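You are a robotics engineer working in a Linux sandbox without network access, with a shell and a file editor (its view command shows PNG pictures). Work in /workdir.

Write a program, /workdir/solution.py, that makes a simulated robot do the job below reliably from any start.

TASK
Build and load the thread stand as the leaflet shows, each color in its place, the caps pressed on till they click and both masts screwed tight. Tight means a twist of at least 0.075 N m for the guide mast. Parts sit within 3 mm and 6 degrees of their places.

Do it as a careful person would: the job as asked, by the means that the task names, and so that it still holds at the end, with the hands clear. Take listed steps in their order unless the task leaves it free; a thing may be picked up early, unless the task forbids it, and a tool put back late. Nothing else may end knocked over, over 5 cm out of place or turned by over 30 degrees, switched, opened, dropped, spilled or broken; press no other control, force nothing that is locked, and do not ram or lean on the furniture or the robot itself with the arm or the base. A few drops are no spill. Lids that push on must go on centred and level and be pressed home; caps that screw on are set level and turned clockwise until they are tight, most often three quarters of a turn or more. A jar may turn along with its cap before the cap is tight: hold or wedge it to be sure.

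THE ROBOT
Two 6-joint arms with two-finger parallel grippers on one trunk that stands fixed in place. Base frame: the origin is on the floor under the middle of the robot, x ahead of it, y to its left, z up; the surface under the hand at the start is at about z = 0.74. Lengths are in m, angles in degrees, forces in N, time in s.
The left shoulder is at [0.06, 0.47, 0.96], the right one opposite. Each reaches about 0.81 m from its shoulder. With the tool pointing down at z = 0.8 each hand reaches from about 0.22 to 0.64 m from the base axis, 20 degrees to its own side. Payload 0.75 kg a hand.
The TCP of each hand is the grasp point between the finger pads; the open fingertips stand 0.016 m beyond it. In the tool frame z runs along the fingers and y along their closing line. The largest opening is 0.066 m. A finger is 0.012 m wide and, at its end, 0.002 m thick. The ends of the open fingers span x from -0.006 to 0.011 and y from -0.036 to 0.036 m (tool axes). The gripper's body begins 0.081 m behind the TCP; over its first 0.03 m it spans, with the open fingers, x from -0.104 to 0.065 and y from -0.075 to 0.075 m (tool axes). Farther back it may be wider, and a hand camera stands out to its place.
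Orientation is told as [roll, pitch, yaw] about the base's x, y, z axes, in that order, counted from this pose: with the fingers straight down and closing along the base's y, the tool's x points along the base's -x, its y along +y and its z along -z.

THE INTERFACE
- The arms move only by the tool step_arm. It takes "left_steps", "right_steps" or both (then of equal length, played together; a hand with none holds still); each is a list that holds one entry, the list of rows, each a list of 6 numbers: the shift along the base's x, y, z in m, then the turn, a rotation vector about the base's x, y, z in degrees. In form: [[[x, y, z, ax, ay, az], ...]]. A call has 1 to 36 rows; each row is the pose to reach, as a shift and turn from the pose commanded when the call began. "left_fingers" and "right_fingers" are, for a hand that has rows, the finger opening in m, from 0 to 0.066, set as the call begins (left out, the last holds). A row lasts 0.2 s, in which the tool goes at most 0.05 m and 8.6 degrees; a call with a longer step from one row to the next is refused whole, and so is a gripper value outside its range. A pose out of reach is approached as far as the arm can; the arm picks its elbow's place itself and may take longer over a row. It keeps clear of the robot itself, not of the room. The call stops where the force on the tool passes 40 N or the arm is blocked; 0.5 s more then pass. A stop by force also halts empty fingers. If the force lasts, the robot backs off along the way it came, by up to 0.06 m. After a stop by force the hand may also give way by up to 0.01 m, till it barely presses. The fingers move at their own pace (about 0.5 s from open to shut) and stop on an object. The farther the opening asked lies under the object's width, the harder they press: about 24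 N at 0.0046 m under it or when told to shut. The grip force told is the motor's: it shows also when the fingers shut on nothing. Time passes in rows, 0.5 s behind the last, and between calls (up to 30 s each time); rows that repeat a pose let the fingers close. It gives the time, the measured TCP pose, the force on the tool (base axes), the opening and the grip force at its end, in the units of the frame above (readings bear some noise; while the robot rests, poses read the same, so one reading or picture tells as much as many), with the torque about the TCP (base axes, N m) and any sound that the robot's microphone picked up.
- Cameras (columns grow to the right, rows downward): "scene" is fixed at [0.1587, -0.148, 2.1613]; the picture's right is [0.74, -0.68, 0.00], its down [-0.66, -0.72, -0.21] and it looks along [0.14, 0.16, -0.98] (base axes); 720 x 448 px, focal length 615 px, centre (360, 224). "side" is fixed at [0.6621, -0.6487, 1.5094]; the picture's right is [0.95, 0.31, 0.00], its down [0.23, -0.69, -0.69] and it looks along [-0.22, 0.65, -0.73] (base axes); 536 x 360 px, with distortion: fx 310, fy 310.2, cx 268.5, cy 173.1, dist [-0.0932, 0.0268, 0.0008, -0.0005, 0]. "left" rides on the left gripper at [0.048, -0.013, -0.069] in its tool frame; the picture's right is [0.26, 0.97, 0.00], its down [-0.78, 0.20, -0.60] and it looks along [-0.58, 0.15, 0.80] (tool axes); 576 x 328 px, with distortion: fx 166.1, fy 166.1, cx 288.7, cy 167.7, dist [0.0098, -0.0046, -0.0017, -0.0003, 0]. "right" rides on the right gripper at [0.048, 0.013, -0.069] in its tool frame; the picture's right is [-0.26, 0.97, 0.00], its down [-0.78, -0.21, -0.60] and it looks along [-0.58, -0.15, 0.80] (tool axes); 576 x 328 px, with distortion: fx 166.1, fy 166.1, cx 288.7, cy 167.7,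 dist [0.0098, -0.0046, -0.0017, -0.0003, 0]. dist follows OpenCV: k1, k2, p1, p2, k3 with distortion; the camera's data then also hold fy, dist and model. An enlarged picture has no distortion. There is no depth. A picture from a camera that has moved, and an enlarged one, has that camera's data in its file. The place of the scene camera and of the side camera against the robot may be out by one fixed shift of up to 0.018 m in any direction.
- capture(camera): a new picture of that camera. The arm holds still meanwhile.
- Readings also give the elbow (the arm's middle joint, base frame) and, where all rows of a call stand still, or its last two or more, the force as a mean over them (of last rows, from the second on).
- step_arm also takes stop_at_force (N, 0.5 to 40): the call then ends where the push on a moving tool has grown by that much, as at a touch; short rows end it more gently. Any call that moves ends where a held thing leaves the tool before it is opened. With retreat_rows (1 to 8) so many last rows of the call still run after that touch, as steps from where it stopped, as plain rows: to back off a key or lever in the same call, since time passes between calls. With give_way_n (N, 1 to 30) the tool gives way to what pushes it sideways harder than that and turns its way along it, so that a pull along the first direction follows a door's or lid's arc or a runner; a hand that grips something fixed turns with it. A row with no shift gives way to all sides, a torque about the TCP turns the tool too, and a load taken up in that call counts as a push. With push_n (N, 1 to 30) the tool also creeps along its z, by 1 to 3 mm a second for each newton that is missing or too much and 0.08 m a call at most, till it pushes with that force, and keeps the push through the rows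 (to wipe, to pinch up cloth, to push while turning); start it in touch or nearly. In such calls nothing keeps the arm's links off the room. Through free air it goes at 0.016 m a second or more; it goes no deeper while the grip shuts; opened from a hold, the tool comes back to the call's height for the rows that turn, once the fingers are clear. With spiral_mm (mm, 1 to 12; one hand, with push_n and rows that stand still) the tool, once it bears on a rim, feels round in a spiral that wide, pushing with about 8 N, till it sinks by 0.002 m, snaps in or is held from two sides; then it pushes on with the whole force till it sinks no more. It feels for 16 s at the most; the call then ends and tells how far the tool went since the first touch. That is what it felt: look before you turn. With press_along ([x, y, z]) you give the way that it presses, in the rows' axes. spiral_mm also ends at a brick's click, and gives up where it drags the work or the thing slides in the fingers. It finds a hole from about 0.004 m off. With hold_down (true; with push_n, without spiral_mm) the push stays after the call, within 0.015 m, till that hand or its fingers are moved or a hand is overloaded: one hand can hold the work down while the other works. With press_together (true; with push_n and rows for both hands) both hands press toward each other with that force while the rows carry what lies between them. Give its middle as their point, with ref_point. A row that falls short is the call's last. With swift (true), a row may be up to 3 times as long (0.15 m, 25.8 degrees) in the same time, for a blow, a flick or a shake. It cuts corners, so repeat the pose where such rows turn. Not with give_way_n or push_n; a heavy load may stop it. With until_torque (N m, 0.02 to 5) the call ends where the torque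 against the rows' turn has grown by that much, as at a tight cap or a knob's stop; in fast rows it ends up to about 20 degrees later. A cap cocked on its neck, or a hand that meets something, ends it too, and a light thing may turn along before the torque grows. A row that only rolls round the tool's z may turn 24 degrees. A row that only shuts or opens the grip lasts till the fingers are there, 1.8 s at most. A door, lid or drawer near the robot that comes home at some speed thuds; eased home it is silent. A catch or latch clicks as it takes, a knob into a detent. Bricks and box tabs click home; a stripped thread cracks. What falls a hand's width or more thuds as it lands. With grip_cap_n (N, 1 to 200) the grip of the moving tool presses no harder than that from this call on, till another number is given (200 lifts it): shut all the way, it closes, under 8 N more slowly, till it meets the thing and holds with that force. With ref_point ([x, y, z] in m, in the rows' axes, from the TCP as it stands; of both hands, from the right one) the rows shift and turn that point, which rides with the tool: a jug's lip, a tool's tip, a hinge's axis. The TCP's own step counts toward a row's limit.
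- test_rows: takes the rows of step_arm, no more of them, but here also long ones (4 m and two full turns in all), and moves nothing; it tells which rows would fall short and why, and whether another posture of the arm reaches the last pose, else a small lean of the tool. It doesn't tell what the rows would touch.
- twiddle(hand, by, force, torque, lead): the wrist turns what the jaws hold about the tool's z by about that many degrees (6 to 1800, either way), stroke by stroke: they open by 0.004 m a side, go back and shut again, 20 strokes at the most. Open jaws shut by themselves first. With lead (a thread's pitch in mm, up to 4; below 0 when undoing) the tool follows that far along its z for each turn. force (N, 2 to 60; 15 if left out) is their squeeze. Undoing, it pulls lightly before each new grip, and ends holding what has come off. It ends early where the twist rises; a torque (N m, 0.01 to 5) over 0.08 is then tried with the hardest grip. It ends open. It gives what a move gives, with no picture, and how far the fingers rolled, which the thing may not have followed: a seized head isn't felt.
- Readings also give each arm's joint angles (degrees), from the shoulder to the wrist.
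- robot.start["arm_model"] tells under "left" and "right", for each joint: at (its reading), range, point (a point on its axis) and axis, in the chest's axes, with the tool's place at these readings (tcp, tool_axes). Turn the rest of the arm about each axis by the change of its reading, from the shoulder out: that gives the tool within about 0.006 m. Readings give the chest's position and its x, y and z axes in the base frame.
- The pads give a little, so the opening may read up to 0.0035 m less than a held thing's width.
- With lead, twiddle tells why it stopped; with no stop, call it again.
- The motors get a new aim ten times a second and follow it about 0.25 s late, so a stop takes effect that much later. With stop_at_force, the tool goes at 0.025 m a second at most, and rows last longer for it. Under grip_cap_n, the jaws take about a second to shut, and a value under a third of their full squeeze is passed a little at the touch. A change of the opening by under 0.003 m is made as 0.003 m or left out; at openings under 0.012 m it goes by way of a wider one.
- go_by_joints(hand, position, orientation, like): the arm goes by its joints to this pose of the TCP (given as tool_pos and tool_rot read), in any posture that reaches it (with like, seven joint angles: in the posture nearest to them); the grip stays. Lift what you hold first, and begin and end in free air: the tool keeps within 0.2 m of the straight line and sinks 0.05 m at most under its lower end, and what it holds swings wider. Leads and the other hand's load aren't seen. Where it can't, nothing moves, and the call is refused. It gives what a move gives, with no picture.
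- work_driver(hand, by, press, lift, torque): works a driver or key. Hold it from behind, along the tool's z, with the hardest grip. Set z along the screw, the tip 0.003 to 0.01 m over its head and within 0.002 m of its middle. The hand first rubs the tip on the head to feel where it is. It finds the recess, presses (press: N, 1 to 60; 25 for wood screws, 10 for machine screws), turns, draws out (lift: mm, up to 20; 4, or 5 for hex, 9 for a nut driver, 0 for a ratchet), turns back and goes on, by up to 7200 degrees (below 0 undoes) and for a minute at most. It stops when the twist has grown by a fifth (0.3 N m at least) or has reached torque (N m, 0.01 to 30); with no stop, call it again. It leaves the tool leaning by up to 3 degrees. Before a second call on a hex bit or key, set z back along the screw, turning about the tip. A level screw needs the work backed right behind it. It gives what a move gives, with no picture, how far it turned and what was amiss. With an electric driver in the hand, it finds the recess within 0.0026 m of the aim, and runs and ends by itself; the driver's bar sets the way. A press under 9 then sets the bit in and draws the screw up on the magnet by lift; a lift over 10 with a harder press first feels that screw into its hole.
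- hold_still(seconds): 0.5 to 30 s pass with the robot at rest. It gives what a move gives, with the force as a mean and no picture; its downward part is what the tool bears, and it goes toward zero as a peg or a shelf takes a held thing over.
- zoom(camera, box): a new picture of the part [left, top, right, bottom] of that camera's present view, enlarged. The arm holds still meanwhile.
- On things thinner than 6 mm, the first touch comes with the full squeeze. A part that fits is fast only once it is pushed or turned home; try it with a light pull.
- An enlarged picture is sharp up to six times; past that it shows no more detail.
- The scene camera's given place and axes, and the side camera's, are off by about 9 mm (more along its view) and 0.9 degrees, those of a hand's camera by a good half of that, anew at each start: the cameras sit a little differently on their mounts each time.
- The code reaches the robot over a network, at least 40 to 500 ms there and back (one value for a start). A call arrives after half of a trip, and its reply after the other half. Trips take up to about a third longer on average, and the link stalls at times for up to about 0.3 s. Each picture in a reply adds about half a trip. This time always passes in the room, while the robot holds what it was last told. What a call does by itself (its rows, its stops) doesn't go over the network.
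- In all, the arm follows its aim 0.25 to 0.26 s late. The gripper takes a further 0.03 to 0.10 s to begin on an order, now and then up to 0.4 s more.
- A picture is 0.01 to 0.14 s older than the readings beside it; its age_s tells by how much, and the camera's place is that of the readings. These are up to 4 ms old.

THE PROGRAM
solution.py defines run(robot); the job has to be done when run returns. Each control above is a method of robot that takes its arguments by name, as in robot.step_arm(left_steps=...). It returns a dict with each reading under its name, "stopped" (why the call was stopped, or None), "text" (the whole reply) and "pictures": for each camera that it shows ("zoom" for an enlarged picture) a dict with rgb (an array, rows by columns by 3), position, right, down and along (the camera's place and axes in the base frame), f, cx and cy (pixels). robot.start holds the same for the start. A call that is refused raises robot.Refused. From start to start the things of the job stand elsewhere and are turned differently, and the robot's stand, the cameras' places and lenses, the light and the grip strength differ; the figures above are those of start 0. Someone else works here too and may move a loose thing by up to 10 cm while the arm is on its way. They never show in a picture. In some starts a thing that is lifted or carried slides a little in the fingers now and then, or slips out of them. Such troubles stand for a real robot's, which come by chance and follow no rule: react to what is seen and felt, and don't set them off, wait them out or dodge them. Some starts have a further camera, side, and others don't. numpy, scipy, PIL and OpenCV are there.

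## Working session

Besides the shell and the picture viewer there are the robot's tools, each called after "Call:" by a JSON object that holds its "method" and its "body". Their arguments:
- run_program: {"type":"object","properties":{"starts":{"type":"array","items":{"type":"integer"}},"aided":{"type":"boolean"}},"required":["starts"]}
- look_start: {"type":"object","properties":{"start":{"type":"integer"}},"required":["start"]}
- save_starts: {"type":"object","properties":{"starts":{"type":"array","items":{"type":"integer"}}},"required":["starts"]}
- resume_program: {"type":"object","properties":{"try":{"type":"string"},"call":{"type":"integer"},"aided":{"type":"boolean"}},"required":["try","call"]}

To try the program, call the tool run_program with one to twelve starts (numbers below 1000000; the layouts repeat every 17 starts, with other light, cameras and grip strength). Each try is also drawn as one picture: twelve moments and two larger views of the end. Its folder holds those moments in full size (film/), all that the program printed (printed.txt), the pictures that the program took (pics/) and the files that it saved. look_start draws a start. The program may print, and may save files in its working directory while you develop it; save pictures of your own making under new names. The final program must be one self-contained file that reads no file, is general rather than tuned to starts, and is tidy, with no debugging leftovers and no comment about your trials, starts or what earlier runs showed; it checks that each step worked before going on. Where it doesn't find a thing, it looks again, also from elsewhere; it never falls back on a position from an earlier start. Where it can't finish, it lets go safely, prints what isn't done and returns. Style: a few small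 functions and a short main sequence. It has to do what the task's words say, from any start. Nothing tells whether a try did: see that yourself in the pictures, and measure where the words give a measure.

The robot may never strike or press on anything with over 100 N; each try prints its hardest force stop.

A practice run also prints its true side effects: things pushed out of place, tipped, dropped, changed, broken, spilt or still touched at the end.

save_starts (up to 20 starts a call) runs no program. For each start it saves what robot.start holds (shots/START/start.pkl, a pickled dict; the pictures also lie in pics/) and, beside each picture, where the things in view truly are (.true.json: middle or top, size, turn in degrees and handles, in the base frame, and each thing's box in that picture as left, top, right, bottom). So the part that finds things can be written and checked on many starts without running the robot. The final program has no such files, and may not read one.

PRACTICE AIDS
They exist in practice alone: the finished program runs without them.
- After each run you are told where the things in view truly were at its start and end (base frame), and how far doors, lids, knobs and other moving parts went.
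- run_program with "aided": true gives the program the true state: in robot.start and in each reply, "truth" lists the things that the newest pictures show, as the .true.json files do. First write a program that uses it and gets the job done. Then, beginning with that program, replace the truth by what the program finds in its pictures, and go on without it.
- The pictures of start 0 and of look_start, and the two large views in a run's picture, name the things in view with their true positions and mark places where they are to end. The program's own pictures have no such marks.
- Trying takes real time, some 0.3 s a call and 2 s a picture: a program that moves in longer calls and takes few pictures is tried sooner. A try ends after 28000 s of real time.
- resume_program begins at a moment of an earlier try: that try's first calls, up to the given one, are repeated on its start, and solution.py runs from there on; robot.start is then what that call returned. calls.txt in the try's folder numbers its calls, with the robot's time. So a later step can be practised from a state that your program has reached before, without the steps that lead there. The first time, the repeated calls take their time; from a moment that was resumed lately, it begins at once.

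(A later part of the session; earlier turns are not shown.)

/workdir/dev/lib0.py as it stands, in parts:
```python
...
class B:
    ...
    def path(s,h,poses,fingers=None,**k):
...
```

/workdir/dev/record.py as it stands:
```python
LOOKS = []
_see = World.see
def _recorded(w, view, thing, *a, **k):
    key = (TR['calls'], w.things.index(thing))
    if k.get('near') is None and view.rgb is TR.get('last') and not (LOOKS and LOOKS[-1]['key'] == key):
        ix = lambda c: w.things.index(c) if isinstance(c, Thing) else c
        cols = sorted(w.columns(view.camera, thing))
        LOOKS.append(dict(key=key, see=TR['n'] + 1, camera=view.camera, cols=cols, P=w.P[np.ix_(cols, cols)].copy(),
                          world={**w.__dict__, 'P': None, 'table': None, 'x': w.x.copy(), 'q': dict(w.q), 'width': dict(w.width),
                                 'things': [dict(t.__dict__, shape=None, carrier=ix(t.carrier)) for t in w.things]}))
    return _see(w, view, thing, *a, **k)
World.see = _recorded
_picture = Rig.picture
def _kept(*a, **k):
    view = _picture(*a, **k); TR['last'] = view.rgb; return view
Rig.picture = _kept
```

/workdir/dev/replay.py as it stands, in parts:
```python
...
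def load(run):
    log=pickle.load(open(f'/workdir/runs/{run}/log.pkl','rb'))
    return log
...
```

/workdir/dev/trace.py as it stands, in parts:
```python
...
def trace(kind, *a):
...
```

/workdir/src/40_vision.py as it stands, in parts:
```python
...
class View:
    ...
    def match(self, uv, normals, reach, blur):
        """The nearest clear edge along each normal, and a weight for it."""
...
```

```bash
cd /workdir; python - <<'E'
import re,glob,collections,numpy as np
st=collections.defaultdict(list)
for f in sorted(glob.glob('runs/0[23]*/trace.txt')):
    if f[5:8] not in('029','033','037'): continue
    kind=None
    for l in open(f):
        m=re.match(r'#\d+ == leg (?:red |blue |yellow |green |pink )?(.*?) (left|right) cost \S+ goal held',l)
        if m: kind=m.group(1); st[kind].append([f[5:8]+f[14:16],[]])
        elif '== leg' in l: kind=None
        m=re.match(r'#\d+ over \[(.*?)\]',l)
        if m: over=[float(v) for v in m.group(1).split()]
        m=re.match(r'#\d+ read \[(.*?)\]',l)
        if m and kind: read=[float(v) for v in m.group(1).split()]
        m=re.match(r'#\d+ seen \[(.*?)\] entry (\d+)',l)
        if m and kind: st[kind][-1][1].append((over,read,[float(v) for v in m.group(1).split()],int(m.group(2))))
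for k,v in st.items():
    v=[x for x in v if x[1]]
    print(k,len(v),dict(collections.Counter(len(x[1]) for x in v)),'read-entry p5/50/95',np.percentile([x[1][0][1][2]-x[1][0][3] for x in v if len(x[1])==1],[5,50,95]).round(1))
    for r,a in v:
        if len(a)>1 and (r[:3]!='037' or k!='cone pin' or r=='03775'): print('   ',r,' | '.join('o%s r%s s%.0f'%(str(o).replace(' ',''),str(rd).replace(' ',''),s[2]) for o,rd,s,e in a[:3]),'entry',a[0][3])
E
tail -n +8 /tmp/looks.txt
```

```text
mast 14 {2: 2, 1: 12} read-entry p5/50/95 [-10.1  -9.3  -8.6]
    02934 o[3.2,1.6,18.2] r[8.8,-2.5,13.2] s13 | o[1.3,-0.1,22.8] r[2.3,0.0,2.6] s3 entry 14
    03350 o[-1.0,-1.0,18.4] r[5.8,-3.5,13.5] s13 | o[-1.1,0.3,25.3] r[-1.0,1.2,3.3] s4 entry 14
guide 8 {6: 1, 1: 7} read-entry p5/50/95 [-13.6 -11.1  -1.6]
    02934 o[2.0,-0.5,24.7] r[4.5,0.4,13.5] s12 | o[1.1,-1.0,21.1] r[5.2,-0.6,14.3] s12 | o[3.6,2.1,20.5] r[6.9,-0.6,14.1] s12 entry 14
cone pin 50 {1: 43, 5: 1, 6: 6} read-entry p5/50/95 [-14.5 -13.5 -10.8]
    03775 o[0.9,0.7,24.4] r[3.7,3.4,12.6] s13 | o[0.3,0.9,18.7] r[3.5,3.3,13.4] s15 | o[1.8,-0.8,19.1] r[2.8,3.5,13.3] s16 entry 13
seat 33 {1: 32, 2: 1} read-entry p5/50/95 [-16.  -13.6 -12.2]
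    03347 o[1.9,-1.4,79.5] r[5.2,-3.6,74.8] s76 | o[0.9,0.1,86.2] r[1.4,0.2,66.3] s66 entry 77
cone 32 {1: 32} read-entry p5/50/95 [-16.  -14.  -10.8]
spool pin 18 {1: 16, 2: 2} read-entry p5/50/95 [-14.5 -13.6 -12.4]
    03355 o[0.7,-0.2,23.7] r[2.0,2.4,10.1] s10 | o[0.2,-0.4,21.5] r[0.4,0.2,-0.1] s-0 entry 13
    03765 o[-0.9,-0.6,19.1] r[3.6,3.7,9.5] s9 | o[0.9,0.3,17.8] r[1.2,-0.0,0.2] s-0 entry 13
reel 18 {1: 18} read-entry p5/50/95 [-15.  -14.1 -12. ]
cap 15 {1: 14, 2: 1} read-entry p5/50/95 [-10.9 -10.4  -8.4]
    03347 o[-0.4,-0.8,23.1] r[-0.2,1.7,10.0] s10 | o[0.4,0.7,22.1] r[-1.6,-0.5,1.4] s1 entry 11
bobbin 10 {2: 2, 6: 1, 1: 6, 3: 1} read-entry p5/50/95 [-11.3 -10.5  -8. ]
    03350 o[-1.0,-0.4,25.6] r[2.1,0.6,14.0] s14 | o[0.0,0.3,27.8] r[1.1,0.1,10.1] s10 entry 17
    03350 o[1.4,-0.1,29.6] r[-0.0,1.6,14.9] s15 | o[0.4,0.1,27.6] r[0.5,1.5,15.4] s15 | o[0.2,0.7,28.4] r[1.4,1.3,15.7] s16 entry 17
    03360 o[-0.4,0.5,24.7] r[3.3,0.7,13.7] s13 | o[0.6,-0.6,28.9] r[3.1,1.1,13.5] s14 | o[1.0,0.4,24.8] r[2.0,0.5,11.6] s12 entry 17
    03765 o[1.1,-0.1,29.2] r[0.9,-0.3,14.3] s15 | o[-0.4,-0.7,26.1] r[-0.2,0.2,6.0] s6 entry 17
```

```bash
cd /workdir; python - <<'E'
import sys; sys.path.insert(0,'dev')
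from replay import *
log=load('037_start72')
for i in range(600,610):
    n,a,r=log[i]
    if n!='zoom': print(i,n,np.round(r['right_tool_pos'],4),r['right_tool_rot'],'w%.1f'%(r['right_width']*1e3),r['right_gripper_force'],r['right_ft_force'],r['right_torque'],r['right_joint angles'])
E
tail -n +8 /tmp/looks.txt; grep -n "mast" runs/037_start72/trace.txt | sed -n '/#607/,$p' | head -24 | cut -c1-130
```

```text
600 step_arm [ 0.34 -0.42  0.8 ] [-1.4, 30.2, 109.4] w31.5 0.0 [1.0, 2.2, 5.0] [-0.2, 0.06, -0.16] [31.6, 15.2, 0.0, 136.2, -45.6, 44.1, -40.5]
602 step_arm [ 0.34 -0.42  0.77] [-1.4, 29.9, 109.7] w31.5 0.0 [1.5, 2.6, 4.9] [-0.22, 0.08, -0.14] [30.7, 21.4, 0.0, 136.5, -51.6, 39.2, -33.9]
604 step_arm [ 0.34 -0.42  0.76] [-1.4, 29.8, 111.5] w31.9 1.6 [-1.5, 5.9, 20.3] [-0.4, 0.41, -0.32] [30.7, 23.2, 0.0, 137.1, -55.1, 37.1, -31.4]
605 step_arm [ 0.33 -0.42  0.76] [-0.4, 30.1, 111.8] w12.5 32.9 [-1.6, -0.2, 5.3] [0.24, -0.13, 0.13] [30.9, 23.1, 0.0, 137.6, -54.5, 37.6, -31.8]
606 step_arm [ 0.33 -0.42  0.8 ] [-1.4, 30.3, 110.8] w14.1 0.0 [4.7, 0.9, -8.7] [0.24, -0.11, 0.15] [30.8, 14.4, 0.0, 137.6, -47.4, 42.9, -40.7]
608 step_arm [ 0.39 -0.33  0.85] [-29.4, -11.2, 84.7] w14.1 0.0 [0.6, 1.7, 4.5] [-0.19, 0.14, -0.13] [27.8, 1.4, 0.0, 139.4, -40.3, 11.3, -16.2]
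609 go_by_joints [ 0.4  -0.26  0.89] [-39.7, -28.4, 96.9] w14.1 0.0 [0.1, -0.6, -1.9] [-0.24, 0.12, -0.04] [27.9, 1.5, 0.0, 139.5, -39.0, -10.3, -17.2]
037_start77 516 295
037_start72 799 489
637:   see 413 #607 r mast n126 sh 0.37 sur 2.4 d[-2.6 -0.4 -0.7] r[-0.4 6.6 0.7] MOVED 40
638:#607 == leg mast right cost 0.2 stop held t1063
643:   see 414 #611 r mast n111 sh 0.19 sur 7.9 d[-25.6 -0.5 12.9] r[-0.7 14.3 9.3] MOVED 511
644:   see 415 #611 r mast n107 sh 0.23 sur 3.6 d[18.2 -0.0 -9.0] r[-1.3 -0.8 17.8] MOVED 346
645:Trying again, as the mast or its place is not where it was.
655:#625 scan mast |108,72,71,75,67
656:#625 scan mast |108,72,71,75,67
657:   see 419 #625 s mast n114 sh 0.52 sur 1.0 d[4.9 0.2 -0.8] r[-0.1 -0.3 -0.0]
661:   see 421 #629 r mast n189 sh 0.77 sur 1.0 d[-2.3 -2.0 1.8] r[-0.2 -0.7 -0.0]
662:#629 == leg mast right cost 0.8 stop  t1100
664:   see 422 #631 r mast n142 sh 0.66 sur 2.2 d[-0.5 0.3 0.2] r[-0.0 -0.7 0.0]
666:   see 423 #633 r mast n137 sh 0.71 sur 1.3 d[0.1 -0.1 -0.3] r[-0.1 -0.3 0.0]
670:#635 grip mast 12.9
672:   see 424 #637 r mast n139 sh 0.82 sur 0.4 d[-0.1 -0.2 -0.8] r[-0.2 -0.1 0.0]
673:#637 == leg mast right cost 0.2 stop held t1114
678:   see 425 #641 r mast n139 sh 0.78 sur 0.4 d[-0.7 0.1 0.2] r[0.0 0.2 0.1]
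680:   see 426 #643 r mast n139 sh 0.79 sur 0.1 d[-0.0 -0.0 -0.0] r[-0.0 -0.1 0.0]
684:   see 427 #645 r mast n139 sh 0.78 sur 0.1 d[-0.0 -0.0 -0.0] r[-0.0 -0.0 -0.0]
688:   see 428 #648 r mast n114 sh 0.84 sur 1.8 d[2.1 -0.3 2.0] r[-0.1 -0.5 0.0]
689:#648 left mast [1.3 1.6 1.5] tilt [-0.3 -0.4]
690:#648 == leg mast right cost 0.4 goal  t1132
695:   see 429 #652 r mast n175 sh 0.74 sur 1.2 d[-2.6 0.1 -0.9] r[0.0 0.5 -0.1]
697:   see 430 #654 r mast n152 sh 0.67 sur 0.6 d[-1.2 0.2 -0.1] r[0.0 0.1 -0.1]
701:#656 grip mast 12.5
```

```bash
cd /workdir; wc -l src/*; cat /tmp/looks.txt | tail -20; ps aux | grep -c looks.py; cat /tmp/ed.py
```

```text
  216 src/10_geometry.py
   51 src/20_parts.py
   70 src/30_kinematics.py
  163 src/40_vision.py
  209 src/50_world.py
  123 src/60_robot.py
  107 src/65_motion.py
  177 src/66_survey.py
  160 src/68_look.py
  160 src/70_plan.py
  111 src/75_handle.py
   85 src/77_fasten.py
  148 src/80_job.py
 1780 total
037_start68 104 56
037_start70 110 62
037_start57 76 38
037_start71 84 44
037_start75 66 29
037_start73 55 23
037_start69 25 5
037_start77 516 295
037_start72 799 489
4
def sub(p,a,b,n=1):
    p='/workdir/'+p; s=open(p).read(); assert a in s,(p,a); open(p,'w').write(s.replace(a,b) if n==0 else s.replace(a,b,n))
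def cut(p,a,b,new):
    p='/workdir/'+p; s=open(p).read(); i=s.index(a); j=s.index(b,i) if b else len(s); open(p,'w').write(s[:i]+new+s[j:])
```

```bash
cd /workdir; cat src/10_geometry* src/20_parts* src/30_kinematics*
```

```text
"""Builds and loads the thread stand.

Edge models of the parts are fitted to enlarged pictures. One Kalman filter turns these fits into the
places of all things and into the errors of the arms and cameras; the arms are steered by that estimate.
"""
import heapq
from collections import namedtuple
from contextlib import suppress
from functools import cached_property, lru_cache
from itertools import chain, permutations, product

import cv2
import numpy as np
from scipy.spatial.transform import Rotation

MM, DEG = 0.001, np.pi / 180
TABLE = 0.74
UP = np.array([0.0, 0.0, 1.0])
norm = np.linalg.norm


class Failed(Exception):
    """A step didn't work."""


# ---------------------------------------------------------------- frames and solids

def frame(p=(0, 0, 0), R=np.eye(3)):
    T = np.eye(4)
    T[:3, :3], T[:3, 3] = R, p
    return T


def inv(T):
    return frame(-T[:3, :3].T @ T[:3, 3], T[:3, :3].T)


def put(T, points):
    return np.asarray(points) @ T[:3, :3].T + T[:3, 3]


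def turn(vector):
    return cv2.Rodrigues(np.asarray(vector, float))[0]


def twist(x):
    return frame(x[:3], turn(x[3:6]))


def untwist(T):
    return np.r_[T[:3, 3], Rotation.from_matrix(T[:3, :3]).as_rotvec()]


def unit(v):
    return v / (norm(v, axis=-1, keepdims=True) + 1e-12)


def raised(T, height):
    return frame([0, 0, height]) @ T


def yaw_of(T):
    return np.arctan2(-T[0, 1], T[1, 1])


def jacobian(f, x, columns=None, step=1e-5):
    value = f(x)
    J = np.zeros((len(value), len(x)))
    for i in range(len(x)) if columns is None else columns:
        nudged = x.copy()
        nudged[i] += step
        J[:, i] = (f(nudged) - value) / step
    return value, J


def circle(r, z, gap):
    a = np.linspace(0, 2 * np.pi, max(10, int(2 * np.pi * r / gap)), endpoint=False)
    return np.c_[r * np.cos(a), r * np.sin(a), z + 0 * a, -np.sin(a), np.cos(a), 0 * a]


class Lathe:
    """A solid turned about z, from its (radius, height) profile in mm, with bores (radius, height, chamfer)."""

    def __init__(self, profile, bores=(), at=(0, 0, 0)):
        self.profile, self.bores = np.reshape(profile, (-1, 2)) * MM, np.reshape(bores, (-1, 3)) * MM
        self.at = np.array(at) * MM
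        bands = np.c_[self.profile[:-1], self.profile[1:]]
        self.bands = bands[bands[:, 3] > bands[:, 1]]

    def edges(self, eye, gap):
        """Points and tangents of its circles and of its outline as seen from eye."""
        eye = eye - self.at
        found = [circle(r, z, gap) for r, z in self.profile]
        for r, z, chamfer in self.bores:
            mouth, throat = circle(r + abs(chamfer), z, gap), circle(r, z - chamfer, gap)
            throat[:, :3] += (eye - throat[:, :3]) * chamfer / (eye[2] - z + chamfer + 1e-9)
            found += [mouth, throat[norm(throat[:, :2], axis=1) < r + 0.7 * abs(chamfer)]]
        for r0, z0, r1, z1 in self.bands:
            cos = (r0 + (r1 - r0) / (z1 - z0) * (eye[2] - z0)) / (norm(eye[:2]) + 1e-9)
            if abs(cos) < 1 and z1 - z0 > 0.7 * gap:
                for a in np.arctan2(eye[1], eye[0]) + np.arccos(cos) * np.array([1, -1]):
                    out = np.array([np.cos(a), np.sin(a), 0])
                    found.append(along(r0 * out + z0 * UP, r1 * out + z1 * UP, gap))
        return np.vstack(found) + np.r_[self.at, 0, 0, 0]

    def hides(self, eye, points, grow):
        """Which of the points lie behind it."""
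        d, p = eye - points + 1e-9, points - self.at
        r0, z0, r1, z1 = self.bands.T[:, :, None]
        ta, tb = (z0 - grow - p[:, 2]) / d[:, 2], (z1 + grow - p[:, 2]) / d[:, 2]
        first, last = np.maximum(np.minimum(ta, tb), 0), np.minimum(np.maximum(ta, tb), 1)
        slope = (r1 - r0) / (z1 - z0)
        r, dr = r0 + grow + slope * (p[:, 2] - z0), slope * d[:, 2]
        a = d[:, 0] ** 2 + d[:, 1] ** 2 - dr ** 2
        b = p[:, 0] * d[:, 0] + p[:, 1] * d[:, 1] - r * dr
        c = p[:, 0] ** 2 + p[:, 1] ** 2 - r ** 2
        nearest = np.clip(-b / np.maximum(a, 1e-12), first, np.maximum(first, last))
        inside = np.min([a * t * t + 2 * b * t + c for t in (first, last, nearest)], 0) < 0
        return ((first < last) & inside).any(0)

    def distance(self, points):
        p = points - self.at
        r0, z0, r1, z1 = self.bands.T[:, :, None]
        z = np.clip(p[:, 2], z0, z1)
        out = np.hypot(p[:, 0], p[:, 1]) - r0 - (r1 - r0) * (z - z0) / (z1 - z0)
        return np.hypot(np.maximum(out, 0), p[:, 2] - z).min(0, initial=1.0)

    def surface(self, gap):
        rings = [np.zeros((0, 3))]
        for r0, z0, r1, z1 in self.bands:
            a = np.linspace(0, 2 * np.pi, max(6, int(2 * np.pi * r0 / gap)), endpoint=False)
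            for t in np.linspace(0, 1, 2 + int((z1 - z0) / gap)):
                r = r0 + t * (r1 - r0)
                rings.append(np.c_[r * np.cos(a), r * np.sin(a), z0 + t * (z1 - z0) + 0 * a])
        return np.vstack(rings) + self.at


class Wedge:
    """A solid between two upright rectangles (x0, x1, y0, y1, z) in mm."""

    def __init__(self, low, high):
        self.corners = np.array([[[[x, y, e[4]] for x in e[:2]] for y in e[2:4]] for e in (low, high)]) * MM
        faces = [np.take(self.corners, side, axis) for axis in range(3) for side in range(2)]
        normals = unit(np.array([np.cross(f[1, 1] - f[0, 0], f[1, 0] - f[0, 1]) for f in faces]))
        middles = np.array([f.mean((0, 1)) for f in faces])
        self.normals = normals * np.sign(((middles - middles.mean(0)) * normals).sum(1))[:, None]
        self.offsets = (self.normals * middles).sum(1)

    def edges(self, eye, gap):
        ends = [np.moveaxis(self.corners, axis, 2).reshape(4, 2, 3) for axis in range(3)]
        return np.vstack([along(a, b, 1.5 * gap) for a, b in np.vstack(ends)])

    def hides(self, eye, points, grow):
        rate = (eye - points) @ self.normals.T + 1e-12
        t = (self.offsets + grow - points @ self.normals.T) / rate
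        return np.where(rate < 0, t, 0).max(1, initial=0) < np.where(rate > 0, t, 1).min(1, initial=1)

    def distance(self, points):
        return norm(np.maximum(points @ self.normals.T - self.offsets, 0), axis=1)

    def surface(self, gap):
        grid = self.corners
        for axis in range(3):
            a, b = np.split(grid, 2, axis)
            steps = np.linspace(0, 1, 2 + int(norm(b - a, axis=-1).max() / gap))
            grid = np.concatenate([a + t * (b - a) for t in steps], axis)
        shell = np.ones(grid.shape[:3], bool)
        shell[1:-1, 1:-1, 1:-1] = False
        return grid[shell]


def box(x0, x1, y0, y1, z0, z1):
    return Wedge((x0, x1, y0, y1, z0), (x0, x1, y0, y1, z1))


def along(a, b, gap):
    n = max(1, int(norm(b - a) / gap + 0.3))
    return np.c_[a + np.outer((np.arange(n) + 0.5) / n, b - a), np.tile(unit(b - a), (n, 1))]


class Shape:
    """A union of solids."""

    def __init__(self, *solids):
        self.solids, self.surfaces = solids, [s.surface(9 * MM) for s in solids]
        self.points = np.vstack(self.surfaces)
        self.middle, self.half = (self.points.max(0) + self.points.min(0)) / 2, np.ptp(self.points, axis=0) / 2
        self.radius = norm(self.points - self.middle, axis=1).max() + 2 * MM

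    def hides(self, eye, points, grow=-0.15 * MM):
        hidden = ((self.middle - eye) @ unit(points - eye).T).clip(0) ** 2 > norm(self.middle - eye) ** 2 - self.radius ** 2
        if hidden.any():
            hidden[hidden] = np.any([s.hides(eye, points[hidden], grow) for s in self.solids], 0)
        return hidden

    def edges(self, eye, gap):
        found = np.vstack([s.edges(eye, gap) for s in self.solids])
        found = found[~self.hides(eye, found[:, :3])]
        return found[:, :3], found[:, 3:]

    def distance(self, points):
        return np.min([s.distance(points) for s in self.solids], 0)


class Wire:
    """Bare edges, given by their ends in mm."""

    def __init__(self, lines):
        self.lines = np.array(lines) * MM
        self.points = self.lines.reshape(-1, 3)
        self.middle = self.points.mean(0)

    def edges(self, eye, gap):
        found = np.vstack([along(a, b, gap) for a, b in self.lines])
        return found[:, :3], found[:, 3:]


# ---------------------------------------------------------------- the parts, each with its origin under its middle

BASE_TOP, REST_TOP, PIN_FOOT = 21, 12, 8
CONE_HOLES = [(35, 70), (35, 0), (35, -70)]
SPOOL_HOLES = [(-35, 70), (-35, -70)]
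MAST_STUDS = [(35, 128), (35, -128)]
BOBBIN_STUD = (-35, 0)
BLOCK_HOLES = {'cone pin': [(25, 50), (25, 0), (25, -50)], 'spool pin': [(-25, 25), (-25, -25)]}

SHAPES = {
    'base': Shape(box(-69.8, 69.8, -149.8, 149.8, 1.8, BASE_TOP - 0.2),
                  *[Lathe([], [(4.2, BASE_TOP, 1.2)], (x, y, 0)) for x, y in CONE_HOLES + SPOOL_HOLES],
                  *[Lathe([(3, 0), (3, 13), (2, 14)], at=(x, y, BASE_TOP)) for x, y in MAST_STUDS],
                  Lathe([(2.8, 0), (2.8, 16), (1.8, 17)], at=(*BOBBIN_STUD, BASE_TOP))),
    'block': Shape(box(-50, 50, -75, 75, 0, 24),
                   *[Lathe([], [(5.6, 24, 0)], (x, y, 0)) for holes in BLOCK_HOLES.values() for x, y in holes]),
    'cone pin': Shape(Lathe([(2.8, 0), (4, 1.2), (4, 88.8), (2.8, 90)])),
    'spool pin': Shape(Lathe([(2.8, 0), (4, 1.2), (4, 65), (3, 65), (3, 75), (2, 76)])),
    'seat': Shape(Lathe([(23, 0), (23, 4), (12.5, 4), (8.85, 32)], [(4.25, 32, 0)])),
    'cone': Shape(Lathe([(21.4, 0), (21.6, 3.8), (16.5, 59.6), (13, 65), (8.65, 65), (8.05, 70)], [(5.85, 70, 0)])),
    'reel': Shape(Lathe([(17, 0), (17, 3), (15.7, 3), (15.7, 47), (17, 47), (17, 50)], [(4.3, 50, 1)])),
    'cap': Shape(Lathe([(18, 0), (18, 3), (8.5, 3), (8.5, 15), (7.5, 16)], [(3.2, 16, 0)])),
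    'bobbin': Shape(Lathe([(10.4, 0), (10.4, 0.8), (9.3, 0.8), (9.3, 10.9), (10.4, 10.9), (10.4, 11.7)], [(3.1, 11.7, 1)])),
    'mast': Shape(Lathe([(16, 0), (16, 13.4), (7, 18.8), (7, 160), (4, 160), (4, 173), (3, 174)], [(3.3, 0, -1)])),
    'guide': Shape(box(-11, 11, -142, 142, 0, 8.6), *[Lathe([], [(4.4, 8.6, 0.5)], (0, y, 0)) for _, y in MAST_STUDS],
                   *[Lathe([], [(2.85, 8.6, 0)], (0, y, 0)) for y in (-70, -35, 0, 35, 70)]),
    'rests': Shape(*[box(-30, 30, y - 7, y + 7, -REST_TOP, 0) for y in (95, -95)]),
    'leaflet': Shape(Wedge((0, 8, -215, 215, 0), (150, 158, -215, 215, 265))),
}
ROUND = ('cone pin', 'spool pin', 'seat', 'cone', 'reel', 'cap', 'bobbin', 'mast')
SHINY = ('cone pin', 'spool pin', 'mast', 'guide')

OPEN = 0.066
PALM = [box(-22, 22, -75, 75, -101, -74), box(-42, 14, -27, 27, -150, -100), box(-30, 30, -40, 40, -215, -140),
        box(-160, -40, -26, 26, -138, -82), box(20, 65, -28, 28, -97, -68)]


def fingers(width, sides=(1, -1)):
    """The solids of the fingers at this opening, in the tool's frame."""
    half = width / MM / 2
    cuts = [(-22, 22, 7.5, 27, -76), (-29, 28, 7, 27, -53), (-23, 26, 5.5, 27, -38), (-2.5, 8.5, 0, 2, 16)]
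    return [Wedge(*[(x0, x1, s * (half + y0), s * (half + y1), z) for x0, x1, y0, y1, z in pair])
            for s in sides for pair in zip(cuts, cuts[1:])]


def finger_edges(width):
    """The edges of the fingertips that the hand's own camera sees."""
    lines = [((-0.9, 0, 16), (8.9, 0, 16)), ((-0.9, 0, 16), (-9.5, 2.4, -8)), ((8.9, 2.1, 16), (13, 10.9, -4))]
    return Wire([[(x, s * (width / MM / 2 + y - 0.12), z) for x, y, z in line] for line in lines for s in (1, -1)])


# ---------------------------------------------------------------- kinematics

SIDE = {'left': 1, 'right': -1}
OTHER = {'left': 'right', 'right': 'left'}
SHOULDER = {hand: np.array([0.06, 0.47 * side, 0.96]) for hand, side in SIDE.items()}
UPPER, FOREARM, WRIST = np.array([0.06, 0, 0.3]), 0.3, 0.1997
FLANGE = np.array([[0, 0, 1.0], [0, 1, 0], [-1, 0, 0]])
DOWN = np.diag([-1.0, 1, -1])
LIMITS = np.array([[-170, 170], [-95, 65], [28, 165], [-150, 150], [-98, 118], [-168, 168]]) * DEG

# An arm's errors: joint zeros, their passing changes, the shoulder's place, link lengths, the camera's seat.
ZEROS, DRIFT, STAND, LINKS, SEAT = slice(0, 6), slice(6, 12), slice(12, 18), slice(18, 20), slice(20, 26)
DRIFT_SPREAD = np.array([0.04, 0.05, 0.06, 0.15, 0.15, 0.15]) * DEG
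ARM_SPREAD = np.r_[np.array([1, 1, 1.2, 3, 3, 3]) * DEG, DRIFT_SPREAD, [8 * MM] * 3, [0.3 * DEG] * 3,
                   [1.5 * MM] * 2, [5 * MM] * 3, [0.4 * DEG] * 3]
NO_ERRORS = np.zeros(len(ARM_SPREAD))


def about(axis, angle):
    return turn(np.eye(3)[axis] * angle)


def links(hand, q, errors=NO_ERRORS):
    """Elbow, wrist and tool pose at the joint readings q."""
    q = q + errors[ZEROS] + errors[DRIFT]
    R = turn(errors[STAND][3:]) @ about(2, q[0]) @ about(1, q[1])
    elbow = SHOULDER[hand] + errors[STAND][:3] + R @ (UPPER + errors[LINKS][0] * UP)
    R = R @ about(1, q[2] - np.pi / 2)
    wrist = elbow + R[:, 0] * (FOREARM + errors[LINKS][1])
    R = R @ about(0, q[3]) @ about(1, q[4]) @ about(0, q[5]) @ FLANGE
    return elbow, wrist, frame(wrist + WRIST * R[:, 2], R)


def forward(hand, q, errors=NO_ERRORS):
    return links(hand, q, errors)[2]


def backward(hand, T, errors=NO_ERRORS, near=np.zeros(6)):
    """The joint readings, nearest to near, for one or many tool poses; the arm is stretched if they are too far."""
    T = inv(frame(SHOULDER[hand] + errors[STAND][:3], turn(errors[STAND][3:]))) @ T
    x, y, z = (T[..., :3, 3] - WRIST * T[..., :3, 2]).T
    elbow, forearm = UPPER + errors[LINKS][0] * UP, FOREARM + errors[LINKS][1]
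    upper, crank = norm(elbow), np.arctan2(elbow[0], elbow[2])
    bend = np.arccos(np.clip((x * x + y * y + z * z - upper ** 2 - forearm ** 2) / (2 * upper * forearm), -1, 0.972))
    waist = np.arctan2(y, x)
    lean = np.arctan2(np.hypot(x, y), z) - np.arctan2(forearm * np.sin(bend), upper + forearm * np.cos(bend))
    back = Rotation.from_euler('yz', np.array([lean + bend - np.pi / 2, waist]).T).inv().as_matrix()
    M = np.moveaxis(back @ T[..., :3, :3] @ FLANGE.T, (-2, -1), (0, 1))
    q = [waist, lean - crank, bend + crank, np.arctan2(M[1, 0], -M[2, 0]), np.arccos(np.clip(M[0, 0], -1, 1)),
         np.arctan2(M[0, 1], M[0, 2])]
    q = np.array(q).T
    q, flipped = [(v - errors[ZEROS] - errors[DRIFT] + np.pi) % (2 * np.pi) - np.pi
                  for v in (q, q * [1, 1, 1, 1, -1, 1] + [0, 0, 0, np.pi, 0, np.pi])]
    return np.where((norm(q - near, axis=-1) <= norm(flipped - near, axis=-1))[..., None], q, flipped)


def joint_room(q):
    """How far the joints are from their limits, and the wrist from lying straight."""
    return np.minimum(np.minimum(q - LIMITS[:, 0], LIMITS[:, 1] - q).min(-1), abs(q[..., 4]) - 7 * DEG)


def leaning(heading, tilt):
    """The tool's axes when it leans by tilt from straight down toward the heading."""
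    return about(2, heading) @ about(1, -tilt) @ DOWN


def bearing(hand, p):
    return np.arctan2(p[1] - SHOULDER[hand][1], p[0] - SHOULDER[hand][0])
```

```bash
cd /workdir; cat src/40_vision* src/50_world*
```

```text
# ---------------------------------------------------------------- pictures

# A fitted pose: its twist from the expected one, the picture's information on it, the share of the outline that fits, its merit.
Fit = namedtuple('Fit', 'x information share merit')
NO_FIT = Fit(np.zeros(6), np.zeros((6, 6)), 0.0, 0.0)


def camera_pose(picture):
    U, _, V = np.linalg.svd(np.c_[picture['right'], picture['down'], picture['along']])
    return frame(picture['position'], U @ V)


def view_of(camera, picture):
    return View(camera, picture['rgb'], picture['f'], np.array([picture['cx'], picture['cy']]) - 0.5)


class View:
    """A picture without distortion; poses given to it are in the camera's frame."""

    def __init__(self, camera, rgb, f, centre):
        self.camera, self.rgb, self.f, self.centre = camera, rgb, f, centre
        self.size, self.tensors = np.array(rgb.shape[1::-1]), {}

    @cached_property
    def lab(self):
        return cv2.cvtColor(self.rgb.astype(np.float32) / 255, cv2.COLOR_RGB2Lab)

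    def around(self, points):
        """The part of the view that shows these points."""
        uv = self.pixels(points)
        low, high = np.clip(uv.min(0) - 50, 0, self.size - 9).astype(int), np.maximum(uv.max(0) + 50, 9).astype(int)
        return View(self.camera, self.rgb[low[1]:high[1], low[0]:high[0]], self.f, self.centre - low)

    def pixels(self, points):
        return self.centre + self.f * points[..., :2] / np.maximum(points[..., 2:], 1e-3)

    def shows(self, uv):
        return (uv > 3).all(-1) & (uv < self.size - 4).all(-1)

    def hue(self):
        """Colour, whatever the light's strength."""
        lab = cv2.GaussianBlur(self.lab, (0, 0), 0.8)
        return lab[..., 1:] / (lab[..., :1] + 16)

    def contrast(self, uv, normals, blur):
        """The step in colour across the normals at the pixels uv (n, k, 2)."""
        if blur not in self.tensors:
            self.tensors[blur] = edge_tensor(self.lab, blur)
        return across(cv2.remap(self.tensors[blur], uv.astype(np.float32), None, cv2.INTER_LINEAR), normals)

    def outline(self, shape, C, hiders=(), gap=4):
        """The shape's visible edge points, with their pixels and normals."""
        eye = inv(C)[:3, 3]
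        points, tangents = shape.edges(eye, gap * norm(eye - shape.middle) / self.f)
        seen = put(C, points)
        uv = self.pixels(seen)
        keep = (seen[:, 2] > 0.01) & self.shows(uv)
        for other, pose, grow in hiders:
            back = inv(pose)
            keep[keep] = ~other.hides(back[:3, 3], put(back, seen[keep]), grow)
        way = unit(self.pixels(put(C, points + 1e-4 * tangents)) - uv)
        return points[keep], uv[keep], np.c_[-way[:, 1], way[:, 0]][keep]

    def match(self, uv, normals, reach, blur):
        """The nearest clear edge along each normal, and a weight for it."""
        k = np.arange(-int(2 * reach) - 1, int(2 * reach) + 2) / 2
        e = self.contrast(uv[:, None] + k[:, None] * normals[:, None], normals[:, None], blur)
        inner = e[:, 1:-1]
        merit = np.minimum(inner, 10 + 0.2 * inner) * np.exp(-(k[1:-1] / reach) ** 2)
        merit *= (inner > e[:, :-2]) & (inner >= e[:, 2:])
        i, j = np.arange(len(uv)), merit.argmax(1) + 1
        a, b, c = e[i, j - 1], e[i, j], e[i, j + 1]
        found = merit.max(1) > 0
        offset = np.where(found, k[j] + 0.25 * (a - c) / np.minimum(a - 2 * b + c, -1e-6), 0)
        return uv + offset[:, None] * normals, found * np.clip((b - 1.5) / 5, 0, 1)

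    def slide(self, uv, normals, spread):
        """Merits and shifts of a whole outline whose place has this covariance in pixels."""
        reach = np.minimum(3.5 * np.sqrt(np.diag(spread)) + 2, 130)
        blur = 1.0 if reach.max() < 14 else 1.5 if reach.max() < 35 else 2.5
        shifts = np.stack(np.meshgrid(*[np.arange(-int(r / blur), int(r / blur) + 1) * blur for r in reach]), -1)
        flat, few = shifts.reshape(-1, 2), slice(None, None, 1 + len(uv) // 120)
        merit = np.minimum(self.contrast(uv[few, None] + flat, normals[few, None], blur), 10).mean(0)
        merit *= np.exp(-0.015 * (flat @ np.linalg.inv(spread + np.eye(2)) * flat).sum(1))
        merit = merit.reshape(shifts.shape[:2]).astype(np.float32)
        peaks = (merit == cv2.dilate(merit, np.ones((5, 5)))) & (merit >= 0.8 * merit.max())
        return zip(merit[peaks], shifts[peaks])


def edge_tensor(lab, blur):
    smooth = cv2.GaussianBlur(lab, (0, 0), blur) * np.float32([1, 1.5, 1.5]) * (blur / 13)
    gx, gy = cv2.Scharr(smooth, -1, 1, 0), cv2.Scharr(smooth, -1, 0, 1)
    return np.dstack([(gx * gx).sum(2), (gx * gy).sum(2), (gy * gy).sum(2)])


def across(tensor, normals):
    (xx, xy, yy), (nx, ny) = np.moveaxis(tensor, -1, 0), np.moveaxis(normals, -1, 0)
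    return np.sqrt(np.maximum(3 * (xx * nx * nx + 2 * xy * nx * ny + yy * ny * ny) - 2 * (xx + yy), 0))


def pixel_slopes(view, C, points):
    """How the points' pixels move with a small twist of their frame: (n, 2, 6)."""
    seen = put(C, points)
    moves = np.stack([np.broadcast_to(a, points.shape) for a in np.eye(3)] + [np.cross(a, points) for a in np.eye(3)], 1)
    moves = moves @ C[:3, :3].T
    slopes = (moves[..., :2] - moves[..., 2:] * (seen[:, :2] / seen[:, 2:])[:, None]) * view.f / seen[:, None, 2:]
    return slopes.transpose(0, 2, 1)


def merit_of(shares, shape, C):
    """Grows with the length of outline that fits, and shrinks with that which doesn't."""
    return (shares - 0.25).sum() * norm(put(C, shape.middle))


def glance(view, shape, C, hiders):
    """The merit of a pose that may be some pixels off."""
    _, uv, normals = view.outline(shape, C, hiders)
    if len(uv) < 12:
        return -np.inf
    edge, weight = view.match(uv, normals, 5, 1.5)
    return merit_of(weight / (1 + (norm(edge - uv, axis=1) / 4) ** 2), shape, C)


def refine(view, shape, C, prior, x, hiders, reaches):
    """Pulls the pose C @ twist(x) onto the edges."""
    for reach in reaches:
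        points, uv, normals = view.outline(shape, C @ twist(x), hiders)
        if len(points) < 12:
            return NO_FIT
        edge, weight = view.match(uv, normals, reach, 1.5 if reach > 4 else 1.0)
        J = (pixel_slopes(view, C @ twist(x), points) * normals[:, :, None]).sum(1)
        off, step = ((edge - uv) * normals).sum(1), np.zeros(6)
        for scale in (0.7, 0.4, 0.3, 0.3):
            w = weight / (1 + ((off - J @ step) / (scale * reach)) ** 2)
            H = J.T @ (J * w[:, None])
            step = np.linalg.solve(H + prior, J.T @ (w * off) - prior @ x)
        x = untwist(twist(x) @ twist(step))
    shares = weight * (abs(off - J @ step) < 1)
    return Fit(x, H, shares.mean(), max(merit_of(shares, shape, C @ twist(x)), 0) * np.exp(-0.015 * x @ prior @ x))


def fit(view, shape, C, spread, hiders=()):
    """Fits a shape that is expected at the pose C with this covariance; as refine, but searches first."""
    points, uv, normals = view.outline(shape, C, hiders)
    if len(points) < 12:
        return NO_FIT
    slopes = pixel_slopes(view, C, points)
    J, prior = slopes.mean(0), np.linalg.inv(spread)
    gain = spread @ J.T @ np.linalg.inv(J @ spread @ J.T + 0.1 * np.eye(2))
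    left = spread - gain @ J @ spread
    rest = np.sqrt(np.einsum('nai,ij,naj->n', slopes, left, slopes).mean())
    draws = np.random.default_rng(0).multivariate_normal(np.zeros(6), left, int(min(rest ** 2 / 2, 60)), check_valid='ignore')
    starts = [(np.inf, np.zeros(6))]
    for x in np.vstack([np.zeros(6), draws]):
        uv, normals = view.outline(shape, C @ twist(x), hiders)[1:]
        if len(uv) >= 12:
            starts += [(merit, x + gain @ shift) for merit, shift in view.slide(uv, normals, J @ spread @ J.T)]
    reaches = [r for r in (10, 7, 5) if r < 2.5 * rest] + [3, 2.5, 2, 2]
    fits = [refine(view, shape, C, prior, x, hiders, reaches)
            for _, x in sorted(starts, key=lambda s: -s[0])[:4 + len(draws) // 6]]
    return max(fits, key=lambda f: f.merit)


# ---------------------------------------------------------------- the estimate of arms, cameras and things

def spread(flat, height, tilt, yaw=0.01):
    """Standard deviations of a pose, from mm and degrees."""
    return np.r_[np.array([flat, flat, height]) * MM, np.array([tilt, tilt, yaw]) * DEG]


def covariance(deviations, axes):
    """That of a pose whose deviations are told in the frame axes."""
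    R = axes[:3, :3]
    A = np.block([[R, np.cross(axes[:3, 3], R.T).T], [0 * R, R]]) * deviations
    return A @ A.T


class Thing:
    """Its pose is kept in the frame of its carrier: a hand's name, another thing, or None for the room."""

    def __init__(self, kind, pose, at, carrier):
        self.kind, self.shape, self.pose, self.at, self.carrier = kind, SHAPES[kind], pose, at, carrier
        self.colour, self.fitting, self.done = None, 0, False

    def __str__(self):
        return f'{self.colour} {self.kind}' if self.colour else self.kind


class World:
    """An extended Kalman filter."""

    def __init__(self, scene_pose):
        self.x, self.P = np.zeros(0), np.zeros((0, 0))
        self.arm = {hand: self.extend(ARM_SPREAD) for hand in SIDE}
        self.scene, self.scene_pose = self.extend(spread(12, 16, 0.9, 0.9)), scene_pose
        self.q, self.width, self.mount, self.things, self.table = {}, {}, {}, [], None

    def extend(self, deviations):
        at = np.arange(len(deviations)) + len(self.x)
        self.x, self.P = np.pad(self.x, (0, len(at))), np.pad(self.P, (0, len(at)))
        self.P[at, at] = deviations ** 2
        return at

    def add(self, kind, pose=np.eye(4), carrier=None):
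        self.things.append(Thing(kind, pose, self.extend(np.zeros(6)), carrier))
        return self.things[-1]

    def all(self, kind):
        return [t for t in self.things if t.kind == kind]

    def table_points(self):
        return put(self.camera('scene'), self.table)

    def tool(self, hand, x=None):
        return forward(hand, self.q[hand], (self.x if x is None else x)[self.arm[hand]])

    def camera(self, name, x=None):
        x = self.x if x is None else x
        if name == 'scene':
            return self.scene_pose @ twist(x[self.scene])
        return self.tool(name, x) @ self.mount[name] @ twist(x[self.arm[name]][SEAT])

    def own(self, thing, x=None):
        return thing.pose @ twist((self.x if x is None else x)[thing.at])

    def pose(self, item, x=None):
        if isinstance(item, Thing):
            return self.pose(item.carrier, x) @ self.own(item, x)
        return self.tool(item, x) if item else np.eye(4)

    def columns(self, *items):
        """The entries of the state that these things and cameras depend on."""
        return set().union(*[{*i.at, *self.columns(i.carrier)} if isinstance(i, Thing) else self.arm.get(i, self.scene)
                             for i in items if i])

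    def joints(self, hand, T, near=np.zeros(6)):
        return backward(hand, T, self.x[self.arm[hand]], near)

    def moved(self, hand, q):
        """Takes new joint readings; the passing joint errors fade as the arm moves."""
        keep = np.exp(-abs(q - self.q.get(hand, q)).max() / (25 * DEG))
        at = self.arm[hand][DRIFT]
        self.x[at] *= keep
        self.P[at] *= keep
        self.P[:, at] *= keep
        self.P[at, at] += (1 - keep ** 2) * DRIFT_SPREAD ** 2
        self.q[hand] = q

    def doubt(self, thing, deviations, point=None, axes=np.eye(4)):
        """A covariance of the thing's pose, told along the axes and about a point: its origin, if none is given."""
        pose = self.pose(thing)
        return covariance(deviations, inv(pose) @ frame(pose[:3, 3] if point is None else point, axes[:3, :3]))

    def loosen(self, thing, doubt):
        self.P[np.ix_(thing.at, thing.at)] += doubt

    def reset(self, thing, pose, carrier=None):
        """Forgets where the thing was and takes this pose for certain."""
        thing.pose, thing.carrier = pose, carrier
        self.x[thing.at] = self.P[thing.at] = self.P[:, thing.at] = 0

    def lose(self, thing):
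        """Sinks a thing whose place isn't known under the floor, where it is in nobody's way."""
        self.reset(thing, raised(self.pose(thing), -9))

    def is_lost(self, thing):
        return self.pose(thing)[2, 3] < 0

    def lost(self):
        return [t for t in self.things if not t.carrier and self.is_lost(t)]

    def hand_over(self, thing, carrier, move=np.eye(4)):
        """Gives the thing to a carrier, where it is or after a move in its own frame."""
        pose_of = lambda x: inv(self.pose(carrier, x)) @ self.pose(thing, x) @ move
        pose, F = pose_of(self.x), np.eye(len(self.x))
        F[thing.at] = jacobian(lambda x: untwist(inv(pose) @ pose_of(x)), self.x, self.columns(thing, carrier))[1]
        self.P = F @ self.P @ F.T
        thing.pose, thing.carrier, self.x[thing.at] = pose, carrier, 0

    def update(self, measure, columns, H, h):
        """Takes a measurement of measure(x) in information form: matrix H and vector h."""
        x = self.x
        for _ in range(2):
            value, G = jacobian(measure, x, columns)
            K = self.P @ G.T @ np.linalg.inv(np.eye(len(H)) + H @ G @ self.P @ G.T)
            x = self.x + K @ (h - H @ (value + G @ (self.x - x)))
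        P = self.P - K @ H @ G @ self.P
        self.x, self.P = x, (P + P.T) / 2

    def insist(self, measure, items, deviations):
        """Takes the knowledge that measure(x) is about zero."""
        self.update(measure, self.columns(*items), np.diag(np.asarray(deviations) ** -2.0), np.zeros(len(deviations)))

    def hand_shape(self, hand):
        return hand_shape(round(self.width[hand], 3))

    def hiders(self, camera, *sought):
        """All that may stand between the camera and what is sought."""
        back = inv(self.camera(camera))
        found = [(t.shape, back @ self.pose(t), 0.5 * MM) for t in self.things if t not in sought]
        for hand in SIDE:
            shape = finger_shape(round(self.width[hand] + 4 * MM, 3)) if hand == camera else self.hand_shape(hand)
            found.append((shape, back @ self.tool(hand), 1.5 * MM))
        return found

    def expect(self, camera, item, shape, move=np.eye(4)):
        """The item's pose in the camera's frame, its deviation as the state changes, and the covariance of that.

        Last comes the covariance that no fit gets under.
        """
        C = inv(self.camera(camera)) @ self.pose(item) @ move
        deviation = lambda x: untwist(inv(self.camera(camera, x) @ C) @ self.pose(item, x) @ move)
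        G = jacobian(deviation, self.x, self.columns(camera, item))[1]
        ray = put(inv(C), [0, 0, 0]) - shape.middle
        floor = np.diag(spread(0.08, 0.08, 0.1, 0.1) ** 2)
        floor[:3, :3] += np.outer(ray, ray) * 0.003 ** 2
        return C, deviation, G @ self.P @ G.T + floor, floor

    def observe(self, view, shape, item, hiders, least, doubt=0, near=None):
        """Fits the shape of a thing or hand in the view and takes the fit in, if at least this share of it fits.

        The search covers the covariance near, or else the estimate's own and a doubt whether the thing has moved.
        """
        C, deviation, S, floor = self.expect(view.camera, item, shape)
        search = S + doubt if near is None else near + floor
        x, H, share, _ = fit(view, shape, C, search, hiders)
        pull, soften = np.linalg.solve(search, x), np.linalg.inv(np.eye(6) + H @ floor)
        H, h = soften @ H, soften @ (H @ x + pull)
        moved = evidence(S + doubt, H, h) - evidence(S, H, h)
        trace('see', view, shape, C, x, hiders, share, np.sqrt(x @ pull), item, moved)  # DEV
        if share < least or x @ pull > 36:
            return False
        if moved > 4:
            self.loosen(item, doubt)
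        self.update(deviation, self.columns(view.camera, item), H, h)
        return True

    def see(self, view, thing, least, doubt=0, near=None):
        return self.observe(view, thing.shape, thing, self.hiders(view.camera, thing), least, doubt, near)

    def rethink(self, view, thing, moves, doubt, margin):
        """Moves the thing by one of the moves, in its own frame, if it then fits better by this margin."""
        hiders, C = self.hiders(view.camera, thing), inv(self.camera(view.camera)) @ self.pose(thing)
        moves = [np.eye(4)] + sorted(moves, key=lambda move: -glance(view, thing.shape, C @ move, hiders))[:5]
        fits = [fit(view, thing.shape, C @ move, self.expect(view.camera, thing, thing.shape, move)[2] + doubt, hiders) for move in moves]
        best = max(range(len(fits)), key=lambda i: fits[i].merit)
        trace('rethink', thing, moves[best], fits[0], fits[best])  # DEV
        if fits[best].share > 0.4 and fits[best].merit > margin * fits[0].merit:
            self.hand_over(thing, thing.carrier, moves[best])
            self.loosen(thing, doubt)

    def is_hidden(self, view, thing):
        C = inv(self.camera(view.camera)) @ self.pose(thing)
        shown, whole = [len(view.outline(thing.shape, C, hiders)[0]) for hiders in (self.hiders(view.camera, thing), ())]
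        return shown < max(25, whole / 2)


def evidence(S, H, h):
    """The log of how well the covariance S accounts for a measurement in information form."""
    return (h @ np.linalg.solve(np.linalg.inv(S) + H, h) - np.linalg.slogdet(np.eye(6) + H @ S)[1]) / 2


@lru_cache(None)
def finger_shape(width):
    return Shape(*fingers(width))


@lru_cache(None)
def hand_shape(width):
    return Shape(*PALM, *fingers(width))
```

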